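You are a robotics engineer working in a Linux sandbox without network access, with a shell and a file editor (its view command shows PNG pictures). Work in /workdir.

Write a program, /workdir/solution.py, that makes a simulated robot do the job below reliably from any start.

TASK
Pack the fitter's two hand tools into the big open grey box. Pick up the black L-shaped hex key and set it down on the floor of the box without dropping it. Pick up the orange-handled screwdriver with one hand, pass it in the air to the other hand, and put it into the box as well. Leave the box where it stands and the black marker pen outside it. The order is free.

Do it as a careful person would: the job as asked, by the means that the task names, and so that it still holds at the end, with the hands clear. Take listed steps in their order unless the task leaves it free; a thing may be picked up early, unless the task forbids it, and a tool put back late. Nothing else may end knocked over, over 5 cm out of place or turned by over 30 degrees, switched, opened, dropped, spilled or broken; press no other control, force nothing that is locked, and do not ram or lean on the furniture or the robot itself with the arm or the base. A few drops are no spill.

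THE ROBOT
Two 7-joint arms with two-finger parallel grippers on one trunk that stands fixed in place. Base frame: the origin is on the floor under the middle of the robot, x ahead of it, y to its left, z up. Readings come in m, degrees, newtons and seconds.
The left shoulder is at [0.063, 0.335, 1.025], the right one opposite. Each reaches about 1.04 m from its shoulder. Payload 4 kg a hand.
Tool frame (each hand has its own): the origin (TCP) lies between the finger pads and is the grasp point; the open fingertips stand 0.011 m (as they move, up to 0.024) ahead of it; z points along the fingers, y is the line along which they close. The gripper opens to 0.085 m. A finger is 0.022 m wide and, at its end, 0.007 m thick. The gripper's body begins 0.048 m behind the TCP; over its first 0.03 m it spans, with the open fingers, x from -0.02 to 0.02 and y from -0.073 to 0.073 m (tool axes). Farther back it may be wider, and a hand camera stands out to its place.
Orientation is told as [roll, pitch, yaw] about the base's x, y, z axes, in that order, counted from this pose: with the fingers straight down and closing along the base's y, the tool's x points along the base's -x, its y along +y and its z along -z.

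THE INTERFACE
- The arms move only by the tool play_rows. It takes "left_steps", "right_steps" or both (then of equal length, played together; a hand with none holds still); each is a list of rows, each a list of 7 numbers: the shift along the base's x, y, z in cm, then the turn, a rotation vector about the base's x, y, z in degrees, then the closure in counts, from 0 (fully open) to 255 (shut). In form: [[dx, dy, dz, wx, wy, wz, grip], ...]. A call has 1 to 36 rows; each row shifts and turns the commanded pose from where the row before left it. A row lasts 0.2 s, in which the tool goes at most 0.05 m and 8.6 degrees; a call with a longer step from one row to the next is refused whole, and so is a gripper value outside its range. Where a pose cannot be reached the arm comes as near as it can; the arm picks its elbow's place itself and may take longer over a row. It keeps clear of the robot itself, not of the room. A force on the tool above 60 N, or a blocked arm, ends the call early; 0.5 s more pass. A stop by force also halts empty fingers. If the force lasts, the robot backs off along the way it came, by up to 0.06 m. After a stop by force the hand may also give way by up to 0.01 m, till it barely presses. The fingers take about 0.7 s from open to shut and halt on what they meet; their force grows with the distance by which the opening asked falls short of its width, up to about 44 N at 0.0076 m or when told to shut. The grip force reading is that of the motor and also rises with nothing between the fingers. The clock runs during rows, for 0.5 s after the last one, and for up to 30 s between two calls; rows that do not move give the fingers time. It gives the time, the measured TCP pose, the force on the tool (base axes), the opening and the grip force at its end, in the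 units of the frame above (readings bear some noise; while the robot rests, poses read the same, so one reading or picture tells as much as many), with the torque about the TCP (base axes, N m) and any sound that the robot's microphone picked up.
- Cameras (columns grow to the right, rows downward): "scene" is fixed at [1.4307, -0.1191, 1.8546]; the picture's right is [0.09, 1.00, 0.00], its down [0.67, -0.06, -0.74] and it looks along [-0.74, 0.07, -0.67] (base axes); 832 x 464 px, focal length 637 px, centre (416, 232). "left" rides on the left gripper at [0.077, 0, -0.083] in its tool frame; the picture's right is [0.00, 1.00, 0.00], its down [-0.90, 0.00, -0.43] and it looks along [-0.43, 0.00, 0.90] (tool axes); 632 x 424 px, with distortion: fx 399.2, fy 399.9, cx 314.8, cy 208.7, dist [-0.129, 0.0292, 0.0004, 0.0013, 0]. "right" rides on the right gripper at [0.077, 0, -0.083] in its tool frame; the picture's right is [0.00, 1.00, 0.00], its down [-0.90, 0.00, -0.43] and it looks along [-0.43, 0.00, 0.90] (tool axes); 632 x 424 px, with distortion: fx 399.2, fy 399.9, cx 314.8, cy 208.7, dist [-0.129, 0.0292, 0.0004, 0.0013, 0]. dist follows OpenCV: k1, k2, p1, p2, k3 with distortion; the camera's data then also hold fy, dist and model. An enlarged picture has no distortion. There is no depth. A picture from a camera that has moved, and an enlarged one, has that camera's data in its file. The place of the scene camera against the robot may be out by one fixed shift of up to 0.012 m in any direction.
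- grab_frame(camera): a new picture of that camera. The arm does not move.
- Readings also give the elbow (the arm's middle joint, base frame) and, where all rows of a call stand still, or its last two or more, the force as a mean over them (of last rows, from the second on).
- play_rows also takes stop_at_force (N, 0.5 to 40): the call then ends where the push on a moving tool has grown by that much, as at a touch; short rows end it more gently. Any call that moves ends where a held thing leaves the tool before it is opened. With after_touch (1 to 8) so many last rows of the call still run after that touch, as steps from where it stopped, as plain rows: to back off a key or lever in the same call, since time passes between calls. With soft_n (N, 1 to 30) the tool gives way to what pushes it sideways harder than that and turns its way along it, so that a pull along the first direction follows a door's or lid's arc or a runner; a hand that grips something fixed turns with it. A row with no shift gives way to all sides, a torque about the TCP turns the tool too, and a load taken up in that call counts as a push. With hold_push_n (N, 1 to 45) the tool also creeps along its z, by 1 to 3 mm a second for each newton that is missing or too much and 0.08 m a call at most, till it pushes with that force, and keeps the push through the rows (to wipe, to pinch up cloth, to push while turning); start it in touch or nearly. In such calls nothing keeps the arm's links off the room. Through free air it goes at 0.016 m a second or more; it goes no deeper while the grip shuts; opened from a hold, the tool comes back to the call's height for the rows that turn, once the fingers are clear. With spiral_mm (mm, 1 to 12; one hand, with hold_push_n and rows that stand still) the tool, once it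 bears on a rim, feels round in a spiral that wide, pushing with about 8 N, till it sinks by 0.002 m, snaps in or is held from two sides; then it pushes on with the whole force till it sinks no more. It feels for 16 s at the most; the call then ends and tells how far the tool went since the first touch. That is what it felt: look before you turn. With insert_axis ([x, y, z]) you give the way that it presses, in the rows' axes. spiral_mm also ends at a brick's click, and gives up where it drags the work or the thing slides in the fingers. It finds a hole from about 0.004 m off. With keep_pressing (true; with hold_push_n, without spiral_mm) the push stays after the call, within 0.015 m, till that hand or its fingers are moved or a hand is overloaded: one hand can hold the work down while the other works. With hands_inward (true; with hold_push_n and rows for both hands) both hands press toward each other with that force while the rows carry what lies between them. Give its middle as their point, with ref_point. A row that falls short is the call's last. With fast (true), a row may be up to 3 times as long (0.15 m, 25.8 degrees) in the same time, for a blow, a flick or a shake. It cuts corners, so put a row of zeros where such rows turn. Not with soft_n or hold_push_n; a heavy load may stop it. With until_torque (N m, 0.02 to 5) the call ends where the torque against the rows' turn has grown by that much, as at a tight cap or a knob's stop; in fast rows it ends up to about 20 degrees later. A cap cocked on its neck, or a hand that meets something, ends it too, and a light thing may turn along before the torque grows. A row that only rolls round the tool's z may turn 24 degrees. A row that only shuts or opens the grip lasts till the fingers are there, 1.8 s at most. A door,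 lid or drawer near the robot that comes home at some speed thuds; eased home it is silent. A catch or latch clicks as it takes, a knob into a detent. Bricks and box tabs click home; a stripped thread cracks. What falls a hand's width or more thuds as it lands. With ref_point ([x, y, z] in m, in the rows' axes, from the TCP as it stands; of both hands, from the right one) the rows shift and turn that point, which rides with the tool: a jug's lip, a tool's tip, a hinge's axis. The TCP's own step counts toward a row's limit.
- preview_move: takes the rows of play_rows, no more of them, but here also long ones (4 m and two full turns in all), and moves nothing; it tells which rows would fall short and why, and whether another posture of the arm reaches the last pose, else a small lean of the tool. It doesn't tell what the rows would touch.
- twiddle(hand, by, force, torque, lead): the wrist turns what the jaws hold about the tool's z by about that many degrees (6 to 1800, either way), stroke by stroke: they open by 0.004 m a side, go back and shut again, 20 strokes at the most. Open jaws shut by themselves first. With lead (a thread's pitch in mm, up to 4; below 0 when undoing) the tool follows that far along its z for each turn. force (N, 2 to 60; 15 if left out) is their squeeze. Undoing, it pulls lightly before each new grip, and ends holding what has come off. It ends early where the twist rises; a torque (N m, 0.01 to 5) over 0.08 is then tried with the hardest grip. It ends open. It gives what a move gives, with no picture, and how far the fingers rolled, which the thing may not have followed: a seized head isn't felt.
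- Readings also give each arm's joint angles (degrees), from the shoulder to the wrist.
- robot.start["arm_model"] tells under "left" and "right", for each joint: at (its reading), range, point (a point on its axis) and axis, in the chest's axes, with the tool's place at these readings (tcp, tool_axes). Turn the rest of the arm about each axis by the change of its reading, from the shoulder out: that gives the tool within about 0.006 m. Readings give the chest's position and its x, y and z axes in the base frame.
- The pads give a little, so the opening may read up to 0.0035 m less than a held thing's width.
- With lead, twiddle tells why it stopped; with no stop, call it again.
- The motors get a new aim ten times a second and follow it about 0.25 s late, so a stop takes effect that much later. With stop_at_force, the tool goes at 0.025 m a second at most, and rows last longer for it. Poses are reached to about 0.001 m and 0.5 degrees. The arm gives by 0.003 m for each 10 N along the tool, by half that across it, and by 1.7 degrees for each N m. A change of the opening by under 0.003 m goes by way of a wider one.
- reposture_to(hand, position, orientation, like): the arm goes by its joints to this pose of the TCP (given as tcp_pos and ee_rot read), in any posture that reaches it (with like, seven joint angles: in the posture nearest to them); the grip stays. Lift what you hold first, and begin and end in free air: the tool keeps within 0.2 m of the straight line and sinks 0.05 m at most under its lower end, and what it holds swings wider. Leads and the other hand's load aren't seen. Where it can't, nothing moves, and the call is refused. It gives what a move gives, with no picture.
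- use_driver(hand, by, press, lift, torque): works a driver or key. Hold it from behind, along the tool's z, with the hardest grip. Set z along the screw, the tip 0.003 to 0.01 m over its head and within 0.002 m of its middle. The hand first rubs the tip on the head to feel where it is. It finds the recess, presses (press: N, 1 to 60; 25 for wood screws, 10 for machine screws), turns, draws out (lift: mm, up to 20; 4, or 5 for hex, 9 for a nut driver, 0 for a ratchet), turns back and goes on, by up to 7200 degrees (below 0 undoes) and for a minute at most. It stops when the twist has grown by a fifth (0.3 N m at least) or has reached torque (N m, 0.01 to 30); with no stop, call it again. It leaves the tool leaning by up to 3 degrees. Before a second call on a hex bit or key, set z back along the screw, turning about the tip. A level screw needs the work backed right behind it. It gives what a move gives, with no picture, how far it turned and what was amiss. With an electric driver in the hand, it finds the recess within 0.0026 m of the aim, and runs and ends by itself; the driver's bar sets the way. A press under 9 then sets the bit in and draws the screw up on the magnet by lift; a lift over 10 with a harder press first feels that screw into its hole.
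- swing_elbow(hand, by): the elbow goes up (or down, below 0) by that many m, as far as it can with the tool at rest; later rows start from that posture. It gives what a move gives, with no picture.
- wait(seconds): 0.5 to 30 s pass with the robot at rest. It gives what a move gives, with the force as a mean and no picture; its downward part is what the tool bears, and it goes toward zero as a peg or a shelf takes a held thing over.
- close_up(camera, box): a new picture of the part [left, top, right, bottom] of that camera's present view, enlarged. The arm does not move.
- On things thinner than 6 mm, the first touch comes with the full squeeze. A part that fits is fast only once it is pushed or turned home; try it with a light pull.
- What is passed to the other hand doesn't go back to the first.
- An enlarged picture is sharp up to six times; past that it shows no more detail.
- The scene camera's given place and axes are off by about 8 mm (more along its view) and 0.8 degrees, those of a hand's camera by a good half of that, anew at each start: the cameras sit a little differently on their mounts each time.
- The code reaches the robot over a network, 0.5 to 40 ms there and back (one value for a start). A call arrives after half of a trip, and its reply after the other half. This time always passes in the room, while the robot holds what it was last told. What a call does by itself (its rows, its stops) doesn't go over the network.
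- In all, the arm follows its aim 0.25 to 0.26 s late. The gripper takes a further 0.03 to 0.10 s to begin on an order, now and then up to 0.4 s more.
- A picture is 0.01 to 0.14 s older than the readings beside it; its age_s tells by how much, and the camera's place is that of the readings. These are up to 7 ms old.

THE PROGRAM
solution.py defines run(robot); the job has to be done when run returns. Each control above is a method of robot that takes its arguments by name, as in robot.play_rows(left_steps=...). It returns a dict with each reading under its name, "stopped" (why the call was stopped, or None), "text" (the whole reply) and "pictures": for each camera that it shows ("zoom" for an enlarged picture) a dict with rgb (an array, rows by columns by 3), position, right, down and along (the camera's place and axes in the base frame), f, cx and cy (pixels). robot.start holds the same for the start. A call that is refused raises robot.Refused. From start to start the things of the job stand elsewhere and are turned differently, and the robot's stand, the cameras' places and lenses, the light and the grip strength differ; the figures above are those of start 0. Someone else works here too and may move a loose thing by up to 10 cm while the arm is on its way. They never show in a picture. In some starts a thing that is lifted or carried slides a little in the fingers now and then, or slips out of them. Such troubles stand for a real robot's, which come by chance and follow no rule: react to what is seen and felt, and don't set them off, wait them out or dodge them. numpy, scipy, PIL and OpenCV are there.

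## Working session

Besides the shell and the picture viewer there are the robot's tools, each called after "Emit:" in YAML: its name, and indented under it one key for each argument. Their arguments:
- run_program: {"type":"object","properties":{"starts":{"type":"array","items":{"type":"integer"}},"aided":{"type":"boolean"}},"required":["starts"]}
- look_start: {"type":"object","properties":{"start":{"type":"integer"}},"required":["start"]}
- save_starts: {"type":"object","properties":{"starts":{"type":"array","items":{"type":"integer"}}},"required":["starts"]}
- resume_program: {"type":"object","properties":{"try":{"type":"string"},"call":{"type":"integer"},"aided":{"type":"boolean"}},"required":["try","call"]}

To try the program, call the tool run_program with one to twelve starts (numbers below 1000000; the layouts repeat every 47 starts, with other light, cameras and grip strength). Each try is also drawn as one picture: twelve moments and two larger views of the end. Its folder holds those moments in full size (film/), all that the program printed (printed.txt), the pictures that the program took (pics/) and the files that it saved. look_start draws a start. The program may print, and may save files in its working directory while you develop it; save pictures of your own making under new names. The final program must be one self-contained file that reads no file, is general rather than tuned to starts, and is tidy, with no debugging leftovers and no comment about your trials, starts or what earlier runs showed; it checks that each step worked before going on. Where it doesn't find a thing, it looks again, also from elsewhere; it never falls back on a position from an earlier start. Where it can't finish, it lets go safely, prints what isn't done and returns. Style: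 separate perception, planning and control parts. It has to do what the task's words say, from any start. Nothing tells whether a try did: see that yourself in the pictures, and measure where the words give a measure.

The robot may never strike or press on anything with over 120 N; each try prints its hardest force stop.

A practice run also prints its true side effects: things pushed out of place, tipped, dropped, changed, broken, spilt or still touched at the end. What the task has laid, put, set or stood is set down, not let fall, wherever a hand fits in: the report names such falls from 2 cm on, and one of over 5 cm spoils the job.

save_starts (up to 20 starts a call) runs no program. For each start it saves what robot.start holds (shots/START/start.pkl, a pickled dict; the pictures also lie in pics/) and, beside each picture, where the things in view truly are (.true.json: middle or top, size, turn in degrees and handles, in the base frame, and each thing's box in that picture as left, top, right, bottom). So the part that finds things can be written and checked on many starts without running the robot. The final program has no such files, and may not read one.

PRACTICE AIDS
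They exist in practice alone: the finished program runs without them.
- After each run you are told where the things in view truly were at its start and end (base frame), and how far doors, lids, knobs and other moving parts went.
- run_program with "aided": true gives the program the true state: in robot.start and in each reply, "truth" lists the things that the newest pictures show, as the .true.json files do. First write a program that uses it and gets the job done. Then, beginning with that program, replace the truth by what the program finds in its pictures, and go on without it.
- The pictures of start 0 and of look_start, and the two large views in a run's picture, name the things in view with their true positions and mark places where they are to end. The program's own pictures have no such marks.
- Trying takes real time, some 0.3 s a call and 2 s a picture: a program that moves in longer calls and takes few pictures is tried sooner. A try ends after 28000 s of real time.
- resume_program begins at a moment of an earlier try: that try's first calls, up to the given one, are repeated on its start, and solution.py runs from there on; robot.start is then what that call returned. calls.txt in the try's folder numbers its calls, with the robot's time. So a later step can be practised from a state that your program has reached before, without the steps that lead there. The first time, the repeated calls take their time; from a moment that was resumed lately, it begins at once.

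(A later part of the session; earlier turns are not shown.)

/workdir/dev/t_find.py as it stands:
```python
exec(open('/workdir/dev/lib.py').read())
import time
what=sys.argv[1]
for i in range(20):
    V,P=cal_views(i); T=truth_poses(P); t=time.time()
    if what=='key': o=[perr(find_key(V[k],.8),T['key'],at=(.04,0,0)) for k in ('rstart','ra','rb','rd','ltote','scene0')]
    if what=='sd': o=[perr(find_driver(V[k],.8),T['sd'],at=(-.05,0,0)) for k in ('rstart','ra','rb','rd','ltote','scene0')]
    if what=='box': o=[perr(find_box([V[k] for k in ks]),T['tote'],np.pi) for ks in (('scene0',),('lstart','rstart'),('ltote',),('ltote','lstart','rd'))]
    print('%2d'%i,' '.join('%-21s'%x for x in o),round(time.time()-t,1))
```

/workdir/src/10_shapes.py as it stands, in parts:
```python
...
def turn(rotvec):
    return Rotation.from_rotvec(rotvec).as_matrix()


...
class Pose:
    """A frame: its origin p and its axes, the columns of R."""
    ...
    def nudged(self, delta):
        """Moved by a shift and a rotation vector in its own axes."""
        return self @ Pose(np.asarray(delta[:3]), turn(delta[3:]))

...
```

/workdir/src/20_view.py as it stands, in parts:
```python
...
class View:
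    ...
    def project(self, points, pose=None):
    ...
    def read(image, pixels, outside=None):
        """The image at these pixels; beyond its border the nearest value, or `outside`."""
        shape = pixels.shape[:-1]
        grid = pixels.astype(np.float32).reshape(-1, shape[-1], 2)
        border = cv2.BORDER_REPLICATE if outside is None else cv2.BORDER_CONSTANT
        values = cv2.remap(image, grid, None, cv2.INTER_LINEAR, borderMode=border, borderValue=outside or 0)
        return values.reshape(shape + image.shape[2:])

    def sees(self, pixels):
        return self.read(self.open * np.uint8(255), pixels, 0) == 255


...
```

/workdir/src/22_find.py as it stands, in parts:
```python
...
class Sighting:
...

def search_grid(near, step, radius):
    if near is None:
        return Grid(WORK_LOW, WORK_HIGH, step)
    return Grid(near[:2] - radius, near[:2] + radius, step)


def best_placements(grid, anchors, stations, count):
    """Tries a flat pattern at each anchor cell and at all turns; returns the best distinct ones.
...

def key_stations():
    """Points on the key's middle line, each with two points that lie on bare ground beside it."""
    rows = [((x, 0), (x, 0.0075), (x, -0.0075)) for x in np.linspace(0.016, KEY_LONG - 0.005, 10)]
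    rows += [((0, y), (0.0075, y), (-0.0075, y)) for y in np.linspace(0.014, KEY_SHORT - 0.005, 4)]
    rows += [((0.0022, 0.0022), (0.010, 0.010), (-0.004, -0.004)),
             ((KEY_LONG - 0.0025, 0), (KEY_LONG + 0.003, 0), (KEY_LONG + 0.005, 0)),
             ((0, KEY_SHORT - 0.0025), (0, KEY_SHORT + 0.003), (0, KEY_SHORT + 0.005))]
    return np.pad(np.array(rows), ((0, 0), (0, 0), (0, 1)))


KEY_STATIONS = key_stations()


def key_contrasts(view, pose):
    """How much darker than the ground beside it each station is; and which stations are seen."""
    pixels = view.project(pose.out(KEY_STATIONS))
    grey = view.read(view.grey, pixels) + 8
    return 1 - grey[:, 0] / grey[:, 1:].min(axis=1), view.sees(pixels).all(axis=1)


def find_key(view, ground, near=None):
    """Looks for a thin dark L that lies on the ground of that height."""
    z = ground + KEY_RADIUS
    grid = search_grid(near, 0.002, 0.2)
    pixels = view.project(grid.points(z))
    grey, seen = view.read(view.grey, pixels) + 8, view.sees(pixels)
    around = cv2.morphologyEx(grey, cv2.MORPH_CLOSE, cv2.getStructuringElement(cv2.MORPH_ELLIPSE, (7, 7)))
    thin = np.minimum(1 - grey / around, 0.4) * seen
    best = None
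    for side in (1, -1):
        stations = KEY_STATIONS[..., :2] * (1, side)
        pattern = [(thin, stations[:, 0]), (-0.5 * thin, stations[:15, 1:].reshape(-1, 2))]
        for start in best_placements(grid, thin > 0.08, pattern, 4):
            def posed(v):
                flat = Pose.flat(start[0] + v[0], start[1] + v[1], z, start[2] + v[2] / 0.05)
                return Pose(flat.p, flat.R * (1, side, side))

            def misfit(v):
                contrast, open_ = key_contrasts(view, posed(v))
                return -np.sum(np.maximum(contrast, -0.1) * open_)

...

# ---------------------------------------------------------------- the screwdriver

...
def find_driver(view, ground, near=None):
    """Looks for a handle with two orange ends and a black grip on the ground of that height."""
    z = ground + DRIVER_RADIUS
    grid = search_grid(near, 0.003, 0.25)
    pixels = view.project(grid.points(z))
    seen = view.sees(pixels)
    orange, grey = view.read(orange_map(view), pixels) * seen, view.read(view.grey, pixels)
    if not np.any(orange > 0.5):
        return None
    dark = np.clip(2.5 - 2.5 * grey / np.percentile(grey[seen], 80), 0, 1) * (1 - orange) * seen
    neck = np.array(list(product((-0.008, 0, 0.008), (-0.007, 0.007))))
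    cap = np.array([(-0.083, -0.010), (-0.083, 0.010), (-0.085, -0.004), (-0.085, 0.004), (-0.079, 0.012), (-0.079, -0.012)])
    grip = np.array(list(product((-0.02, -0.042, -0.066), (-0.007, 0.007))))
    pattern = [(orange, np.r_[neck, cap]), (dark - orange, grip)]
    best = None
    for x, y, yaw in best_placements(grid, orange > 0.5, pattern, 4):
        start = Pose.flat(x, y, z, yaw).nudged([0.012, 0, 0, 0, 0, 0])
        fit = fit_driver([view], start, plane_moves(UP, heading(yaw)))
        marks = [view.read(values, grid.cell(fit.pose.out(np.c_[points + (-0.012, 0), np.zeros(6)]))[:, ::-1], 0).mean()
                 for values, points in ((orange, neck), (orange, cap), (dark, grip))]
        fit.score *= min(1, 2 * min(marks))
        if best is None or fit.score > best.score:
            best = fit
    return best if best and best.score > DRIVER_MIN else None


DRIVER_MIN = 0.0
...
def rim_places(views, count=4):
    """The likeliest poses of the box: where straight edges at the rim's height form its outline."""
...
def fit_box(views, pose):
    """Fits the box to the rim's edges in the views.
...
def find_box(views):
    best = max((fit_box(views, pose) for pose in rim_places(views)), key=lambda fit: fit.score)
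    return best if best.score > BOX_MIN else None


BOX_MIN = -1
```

View /workdir/dev/a.png

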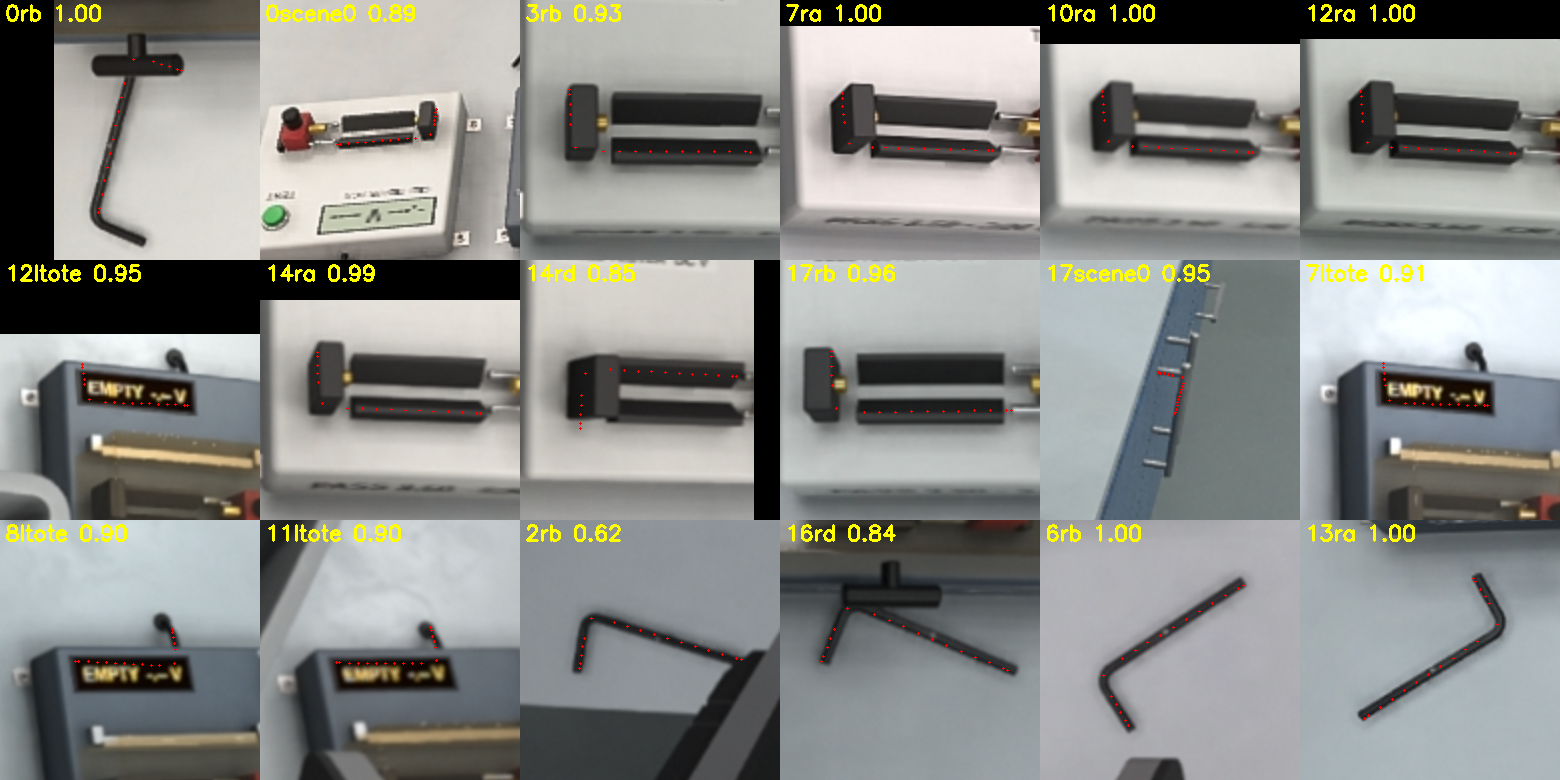

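```bash
cd /workdir; python3 - <<'E'
s=open('src/22_find.py').read()
a=s.index("def key_stations"); b=s.index("# ---------------------------------------------------------------- the screwdriver")
s=s[:a]+'''def key_stations():
    """Points on the key's middle line, each followed by four points of the ground around it."""
    aside = (0, 0.0065, -0.0065, 0.012, -0.012)
    rows = [[(x, d) for d in aside] for x in np.linspace(0.018, KEY_LONG - 0.005, 10)]
    rows += [[(d, y) for d in aside] for y in np.linspace(0.016, KEY_SHORT - 0.004, 4)]
    rows += [[(0.0022 + d, 0.0022 + d) for d in (0, 0.007, -0.005, 0.011, -0.009)],
             [(KEY_LONG + d, 0) for d in (-0.002, 0.003, 0.004, 0.006, 0.010)],
             [(0, KEY_SHORT + d) for d in (-0.002, 0.003, 0.004, 0.006, 0.010)]]
    return np.pad(np.array(rows), ((0, 0), (0, 0), (0, 1)))


KEY_STATIONS = key_stations()
KEY_CROSS = np.array([[0, 1, 0]] * 10 + [[1, 0, 0]] * 4 + [[0.7, 0.7, 0], [0, 1, 0], [1, 0, 0]]) * 0.0015


def fit_key(view, pose):
    """Slides and turns the key on the ground till its middle line is darkest, and scores it.

    A station counts if it is dark and the ground beside it is as light as elsewhere round the key.
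    """
    def posed(v):
        return pose.nudged([v[0], v[1], 0, 0, 0, v[2] / 0.05])

    line = KEY_STATIONS[:, 0]
    points = np.stack([line, line + KEY_CROSS, line - KEY_CROSS, KEY_STATIONS[:, 1], KEY_STATIONS[:, 2]], 1)

    def misfit(v):
        pixels = view.project(posed(v).out(points))
        grey = view.read(view.grey, pixels) + 8
        contrast = 1 - grey[:, :3].mean(axis=1) / grey[:, 3:].min(axis=1)
        return -np.sum(np.maximum(contrast, 0) * view.sees(pixels).all(axis=1))

    options = dict(initial_simplex=np.r_[np.zeros((1, 3)), 0.002 * np.eye(3)], xatol=1e-4, fatol=1e-2)
    pose = posed(optimize.minimize(misfit, np.zeros(3), method="Nelder-Mead", options=options).x)
    pixels = view.project(pose.out(KEY_STATIONS))
    grey = view.read(view.grey, pixels) + 8
    grey /= np.percentile(grey[:, 1:], 65)
    bare = np.clip((0.42 - np.abs(np.log(grey[:, 1:])).max(axis=1)) / 0.15, 0, 1)
    marks = np.clip((0.92 - grey[:, 0]) / 0.25, 0, 1) * bare * view.sees(pixels).all(axis=1)
    return Sighting(pose, 0.5 * marks[:10].mean() + 0.35 * marks[10:14].mean() + 0.15 * marks[14:].mean())


def find_key(view, ground, near=None):
    """Looks for a thin dark L that lies on the ground of that height."""
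    z = ground + KEY_RADIUS
    grid = search_grid(near, 0.002, 0.2)
    pixels = view.project(grid.points(z))
    grey, seen = view.read(view.grey, pixels) + 8, view.sees(pixels)
    around = cv2.morphologyEx(grey, cv2.MORPH_CLOSE, cv2.getStructuringElement(cv2.MORPH_ELLIPSE, (7, 7)))
    thin = np.minimum(1 - grey / around, 0.4) * seen
    busy = np.minimum(1 - grey / cv2.dilate(grey, np.ones((15, 15))), 0.4)
    fits = []
    for side in (1, -1):
        stations = KEY_STATIONS[..., :2] * (1, side)
        pattern = [(thin, stations[:, 0]), (-0.35 * busy, stations[:, 3:].reshape(-1, 2))]
        for x, y, yaw in best_placements(grid, thin > 0.08, pattern, 5):
            fits.append(fit_key(view, Pose(np.array([x, y, z]), turn(yaw * UP) * (1, side, side))))
    return best_of(fits, KEY_MIN)


KEY_MIN = 0.0

'''+s[b:]
s=s.replace('''def search_grid''','''def best_of(sightings, least=0.0):
    return max((s for s in sightings if s and s.score > least), key=lambda s: s.score, default=None)


def search_grid''')
s=s.replace('''    best = None
    for x, y, yaw in best_placements(grid, orange''','''    fits = []
    for x, y, yaw in best_placements(grid, orange''').replace('''        if best is None or fit.score > best.score:
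            best = fit
    return best if best and best.score > DRIVER_MIN else None''','''        fits.append(fit)
    return best_of(fits, DRIVER_MIN)''')
s=s.replace('''    best = max((fit_box(views, pose) for pose in rim_places(views)), key=lambda fit: fit.score)
    return best if best.score > BOX_MIN else None''','''    return best_of((fit_box(views, pose) for pose in rim_places(views)), BOX_MIN)''')
open('src/22_find.py','w').write(s)
E
sed -i "s/('rstart','ra','rb','rd','ltote','scene0')\]$/('rstart','ra','rb','rd','ltote','scene0')]/" dev/t_find.py; export OMP_NUM_THREADS=1; python3 dev/t_find.py key
```

```text
 0 1.3,-0.1,-0.2(0.89)   -0.8,-3.4,-0.2(0.90)  -0.8,-3.6,0.4(0.84)   -0.7,-3.0,0.4(0.89)   0.1,5.0,0.5(0.88)     -22.2,8.6,0.7(0.67)   6.2
 1 -5.4,0.4,0.2(0.60)    -0.7,-0.6,0.6(0.60)   -0.4,-1.6,0.7(0.64)   -0.7,0.1,0.2(0.65)    0.5,1.8,1.1(0.61)     WRONG(0.77)           5.7
 2 -4.7,-0.8,0.1(1.00)   2.0,-1.6,-0.1(1.00)   2.5,-2.1,0.8(0.80)    2.0,-1.0,0.2(1.00)    WRONG(0.23)           -6.7,19.3,0.2(0.90)   5.6
 3 -0.4,-0.0,0.5(1.00)   0.8,-1.4,0.6(1.00)    WRONG(0.58)           0.6,-0.7,0.4(1.00)    WRONG(0.29)           -21.5,10.6,-0.3(1.00) 6.0
 4 -5.7,2.6,-0.2(1.00)   4.2,-1.6,-0.6(1.00)   3.9,-1.9,-0.1(1.00)   4.3,-0.5,-0.4(1.00)   2.1,2.4,0.4(0.65)     9.7,4.5,-0.1(0.99)    4.8
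 5 -3.7,0.7,0.0(1.00)    1.1,-2.0,0.1(1.00)    2.5,-2.0,-0.0(1.00)   1.5,-0.8,0.2(1.00)    WRONG(0.57)           -11.1,-1.5,0.6(1.00)  4.9
 6 -5.2,-0.2,-0.4(1.00)  0.6,1.8,-0.2(1.00)    0.9,1.1,-0.3(0.95)    0.6,2.8,-0.2(1.00)    2.1,-3.6,-0.2(1.00)   -2.1,-6.8,-0.2(1.00)  5.6
 7 1.3,1.9,0.2(1.00)     -1.6,-3.8,1.0(1.00)   WRONG(0.53)           -0.8,-2.8,0.6(1.00)   WRONG(0.45)           -10.3,6.6,0.6(1.00)   5.2
 8 -0.7,1.1,-0.1(1.00)   -0.7,-1.5,0.4(1.00)   WRONG(0.60)           -0.5,-1.4,0.2(1.00)   WRONG(0.53)           WRONG(1.00)           5.0
 9 -2.7,-2.0,0.2(1.00)   0.3,3.0,0.5(1.00)     0.7,2.5,0.4(1.00)     0.7,3.5,0.4(1.00)     -1.9,3.6,0.2(0.95)    -13.9,4.1,-0.3(1.00)  5.7
10 -2.3,-0.3,-0.3(1.00)  0.9,0.0,-0.1(1.00)    WRONG(0.59)           1.4,0.4,-0.5(1.00)    WRONG(0.55)           WRONG(0.95)           5.1
11 2.1,-0.8,0.3(1.00)    -1.2,0.6,0.4(1.00)    -0.2,-0.9,1.2(0.60)   -1.0,1.3,0.6(1.00)    WRONG(0.35)           -12.5,-18.5,1.0(1.00) 6.1
12 -0.6,-0.2,-0.8(0.91)  0.1,2.1,-0.1(0.88)    0.4,1.3,-0.3(0.86)    0.7,4.2,-0.3(0.90)    WRONG(0.23)           0.8,10.6,-0.3(0.94)   8.4
13 -0.5,1.6,0.2(0.99)    -1.0,0.4,0.4(1.00)    -1.3,-0.3,0.0(0.84)   -0.3,1.0,0.4(1.00)    WRONG(0.16)           -1.7,13.1,0.8(0.99)   5.7
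14 WRONG(0.60)           WRONG(0.55)           WRONG(0.73)           1.2,-0.9,0.2(0.60)    WRONG(0.35)           WRONG(0.74)           5.5
15 3.1,-0.6,0.3(0.93)    -2.6,0.5,0.3(0.91)    -1.7,-0.2,0.1(0.93)   -2.1,1.5,0.4(0.94)    WRONG(0.55)           1.4,10.0,-0.1(0.91)   4.8
16 -1.0,-0.9,0.2(0.71)   -0.3,2.2,0.4(0.72)    0.4,0.9,0.3(0.77)     0.8,3.1,0.1(0.76)     -3.7,1.0,-0.3(0.34)   WRONG(0.03)           5.2
17 -2.7,0.9,0.4(1.00)    -2.7,-2.8,0.9(0.98)   WRONG(0.56)           -1.3,-0.8,0.7(1.00)   WRONG(0.50)           WRONG(0.64)           6.0
18 -1.7,-1.2,-0.1(1.00)  2.0,0.3,0.4(1.00)     2.5,-0.3,0.6(0.60)    2.4,0.1,0.3(1.00)     WRONG(0.39)           -14.9,5.3,1.2(1.00)   6.3
19 -1.0,-1.8,0.4(1.00)   1.6,0.7,0.1(1.00)     WRONG(0.59)           2.2,0.2,0.5(1.00)     WRONG(0.61)           -24.8,-7.2,0.5(1.00)  6.2
```

```bash
cd /workdir; ls; ls src dev runs; wc -l src/*.py dev/*.py; cat src/00_head.py src/10_shapes.py
```

```text
dev
pics
runs
shots
solution.py
src
start0
dev:
a.png
b.png
base.py
data.py
ex1.py
ex2.py
ex3.py
kin0.py
lib.py
m0.png
m12.png
m18.png
m6.png
ml.png
montage.py
mount0.pkl
mount1.pkl
mount10.pkl
mount11.pkl
mount12.pkl
mount13.pkl
mount14.pkl
mount15.pkl
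mount16.pkl
mount17.pkl
mount18.pkl
mount19.pkl
mount2.pkl
mount3.pkl
mount4.pkl
mount5.pkl
mount6.pkl
mount7.pkl
mount8.pkl
mount9.pkl
mr.png
o1.txt
t_cal.py
t_find.py
t_fp.py
v1.py

runs:
002_start0
003_start0
004_start0
004_start1
004_start2
004_start3
004_start4
004_start5
004_start6
004_start7
004_start8
004_start9
005_start10
005_start11
005_start12
005_start13
005_start14
005_start15
005_start16
005_start17
005_start18
005_start19

src:
00_head.py
10_shapes.py
20_view.py
22_find.py
   15 src/00_head.py
  119 src/10_shapes.py
  158 src/20_view.py
  314 src/22_find.py
   39 dev/base.py
    9 dev/data.py
   32 dev/ex1.py
   24 dev/ex2.py
   19 dev/ex3.py
   32 dev/kin0.py
   26 dev/lib.py
   12 dev/montage.py
   18 dev/t_cal.py
    9 dev/t_find.py
    9 dev/t_fp.py
   22 dev/v1.py
  857 total
"""Packs the hex key and the screwdriver into the grey box with a two-armed robot.

Parts: shapes and small geometry helpers, perception, planning, control, and the job itself.
Lengths are in metres and angles in radians unless a name or comment says otherwise.
"""
from dataclasses import dataclass, field
from functools import lru_cache
from itertools import product

import cv2
import numpy as np
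from scipy import ndimage, optimize
from scipy.spatial import cKDTree
from scipy.spatial.transform import Rotation

# =====================================================================================
# Shapes and geometry
# =====================================================================================

HANDS = ("left", "right")
UP = np.array([0.0, 0.0, 1.0])
TOOL_DOWN = np.diag([-1.0, 1.0, -1.0])  # tool axes at roll = pitch = yaw = 0

BENCH_Z = 0.800                          # the bench top; each pick feels for it anew
CLUTTER_HEIGHT = 0.104                   # the tallest of the instruments near the tools

BOX_HEIGHT = 0.180
BOX_FLOOR_Z = BENCH_Z + 0.005
BOX_RIM_Z = BENCH_Z + BOX_HEIGHT
BOX_RIM_OUT = np.array([0.200, 0.150])   # half sizes
BOX_RIM_IN = np.array([0.187, 0.138])
BOX_FLOOR = np.array([0.182, 0.132])

# The key's frame: the origin is where its two arms' middle lines meet, the long arm runs along
# x and the short one along y. A key that lies on its other side has its z pointing down.
KEY_LONG, KEY_SHORT, KEY_RADIUS = 0.0922, 0.0335, 0.0025

# The screwdriver's frame: the origin is where the shaft leaves the handle; x points to the tip.
DRIVER_PROFILE = np.array([  # (x, radius)
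    (-0.1030, 0.0030), (-0.1015, 0.0085), (-0.0975, 0.0132), (-0.0925, 0.0156), (-0.0865, 0.0162),
    (-0.0680, 0.0163), (-0.0490, 0.0162), (-0.0380, 0.0149), (-0.0245, 0.0121), (-0.0160, 0.0121),
    (-0.0080, 0.0128), (-0.0030, 0.0112), (0.0000, 0.0070), (0.0005, 0.0030), (0.1010, 0.0030)])
DRIVER_DARK = (-0.0865, -0.0245)         # the black grip between the two orange ends
DRIVER_RADIUS = 0.0155

FULL_GAP = 0.085
CAMERA_IN_TOOL = np.array([0.077, 0.0, -0.083])
CAMERA_AXES_IN_TOOL = np.array([[0, 1, 0], [-0.9026, 0, -0.4305], [-0.4305, 0, 0.9026]]).T


def unit(v):
    v = np.asarray(v, float)
    return v / np.linalg.norm(v, axis=-1, keepdims=True)


def turn(rotvec):
    return Rotation.from_rotvec(rotvec).as_matrix()


def heading(angle):
    return np.array([np.cos(angle), np.sin(angle), 0.0])


@dataclass(frozen=True, eq=False)
class Pose:
    """A frame: its origin p and its axes, the columns of R."""
    p: np.ndarray
    R: np.ndarray

    @staticmethod
    def flat(x, y, z, yaw):
        return Pose(np.array([x, y, z]), turn(yaw * UP))

    @property
    def yaw(self):
        return np.arctan2(self.R[1, 0], self.R[0, 0])

    def __matmul__(self, other):
        return Pose(self.out(other.p), self.R @ other.R)

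    def inverse(self):
        return Pose(-self.p @ self.R, self.R.T)

    def out(self, points):
        return np.asarray(points) @ self.R.T + self.p

    def into(self, points):
        return (np.asarray(points) - self.p) @ self.R

    def shifted(self, by):
        return Pose(self.p + by, self.R)

    def nudged(self, delta):
        """Moved by a shift and a rotation vector in its own axes."""
        return self @ Pose(np.asarray(delta[:3]), turn(delta[3:]))

    def way_to(self, other):
        """The shift and the rotation vector, in the outer axes, that lead to the other pose."""
        return other.p - self.p, Rotation.from_matrix(other.R @ self.R.T).as_rotvec()


def tip_reach(gap):
    """How far the fingertips stand ahead of the TCP; the fingers swing on parallel links."""
    return np.sqrt(0.058 ** 2 - (gap / 2 - 0.0045) ** 2) - 0.0333


def hand_blocks(gap):
    """The gripper as boxes (low corner, high corner) in the tool frame; the pads come first."""
    half, tip = gap / 2, tip_reach(gap)
    knuckle = np.array([np.interp(gap, [0, 0.042, 0.085], v)
                        for v in ([0.056, 0.0615, 0.0635], [-0.064, -0.076, -0.089])])
    finger = [((-0.011, half, tip - 0.038), (0.011, half + 0.007, tip)),
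              ((-0.007, half, tip - 0.045), (0.007, half + 0.014, tip - 0.006))]
    for start, end, width in (((half + 0.027, tip - 0.051), knuckle, 0.013),
                              ((half + 0.009, tip - 0.045), (0.013, -0.078), 0.018),
                              (knuckle, (0.035, -0.085), 0.008)):
        for y, z in np.linspace(start, end, 6):
            finger.append(((-width, y - 0.006, z - 0.006), (width, y + 0.006, z + 0.006)))
    blocks = []
    for low, high in finger:
        blocks += [(low, high), ((low[0], -high[1], low[2]), (high[0], -low[1], high[2]))]
    blocks += [((-0.018, -0.025, -0.065), (0.018, 0.025, -0.048)),    # palm
               ((-0.020, -0.043, -0.103), (0.020, 0.043, -0.065)),
               ((-0.054, -0.017, -0.123), (-0.032, 0.017, -0.084)),   # box on the gripper's back
               ((0.037, -0.008, -0.128), (0.065, 0.008, -0.105)),     # camera bracket
               ((0.064, -0.022, -0.119), (0.098, 0.022, -0.084)),     # camera
               ((0.030, -0.046, -0.169), (0.077, 0.046, -0.137))]     # housing on the wrist
    return np.array(blocks)


def block_corners(block):
    return np.array(list(product(*np.transpose(block))))
```

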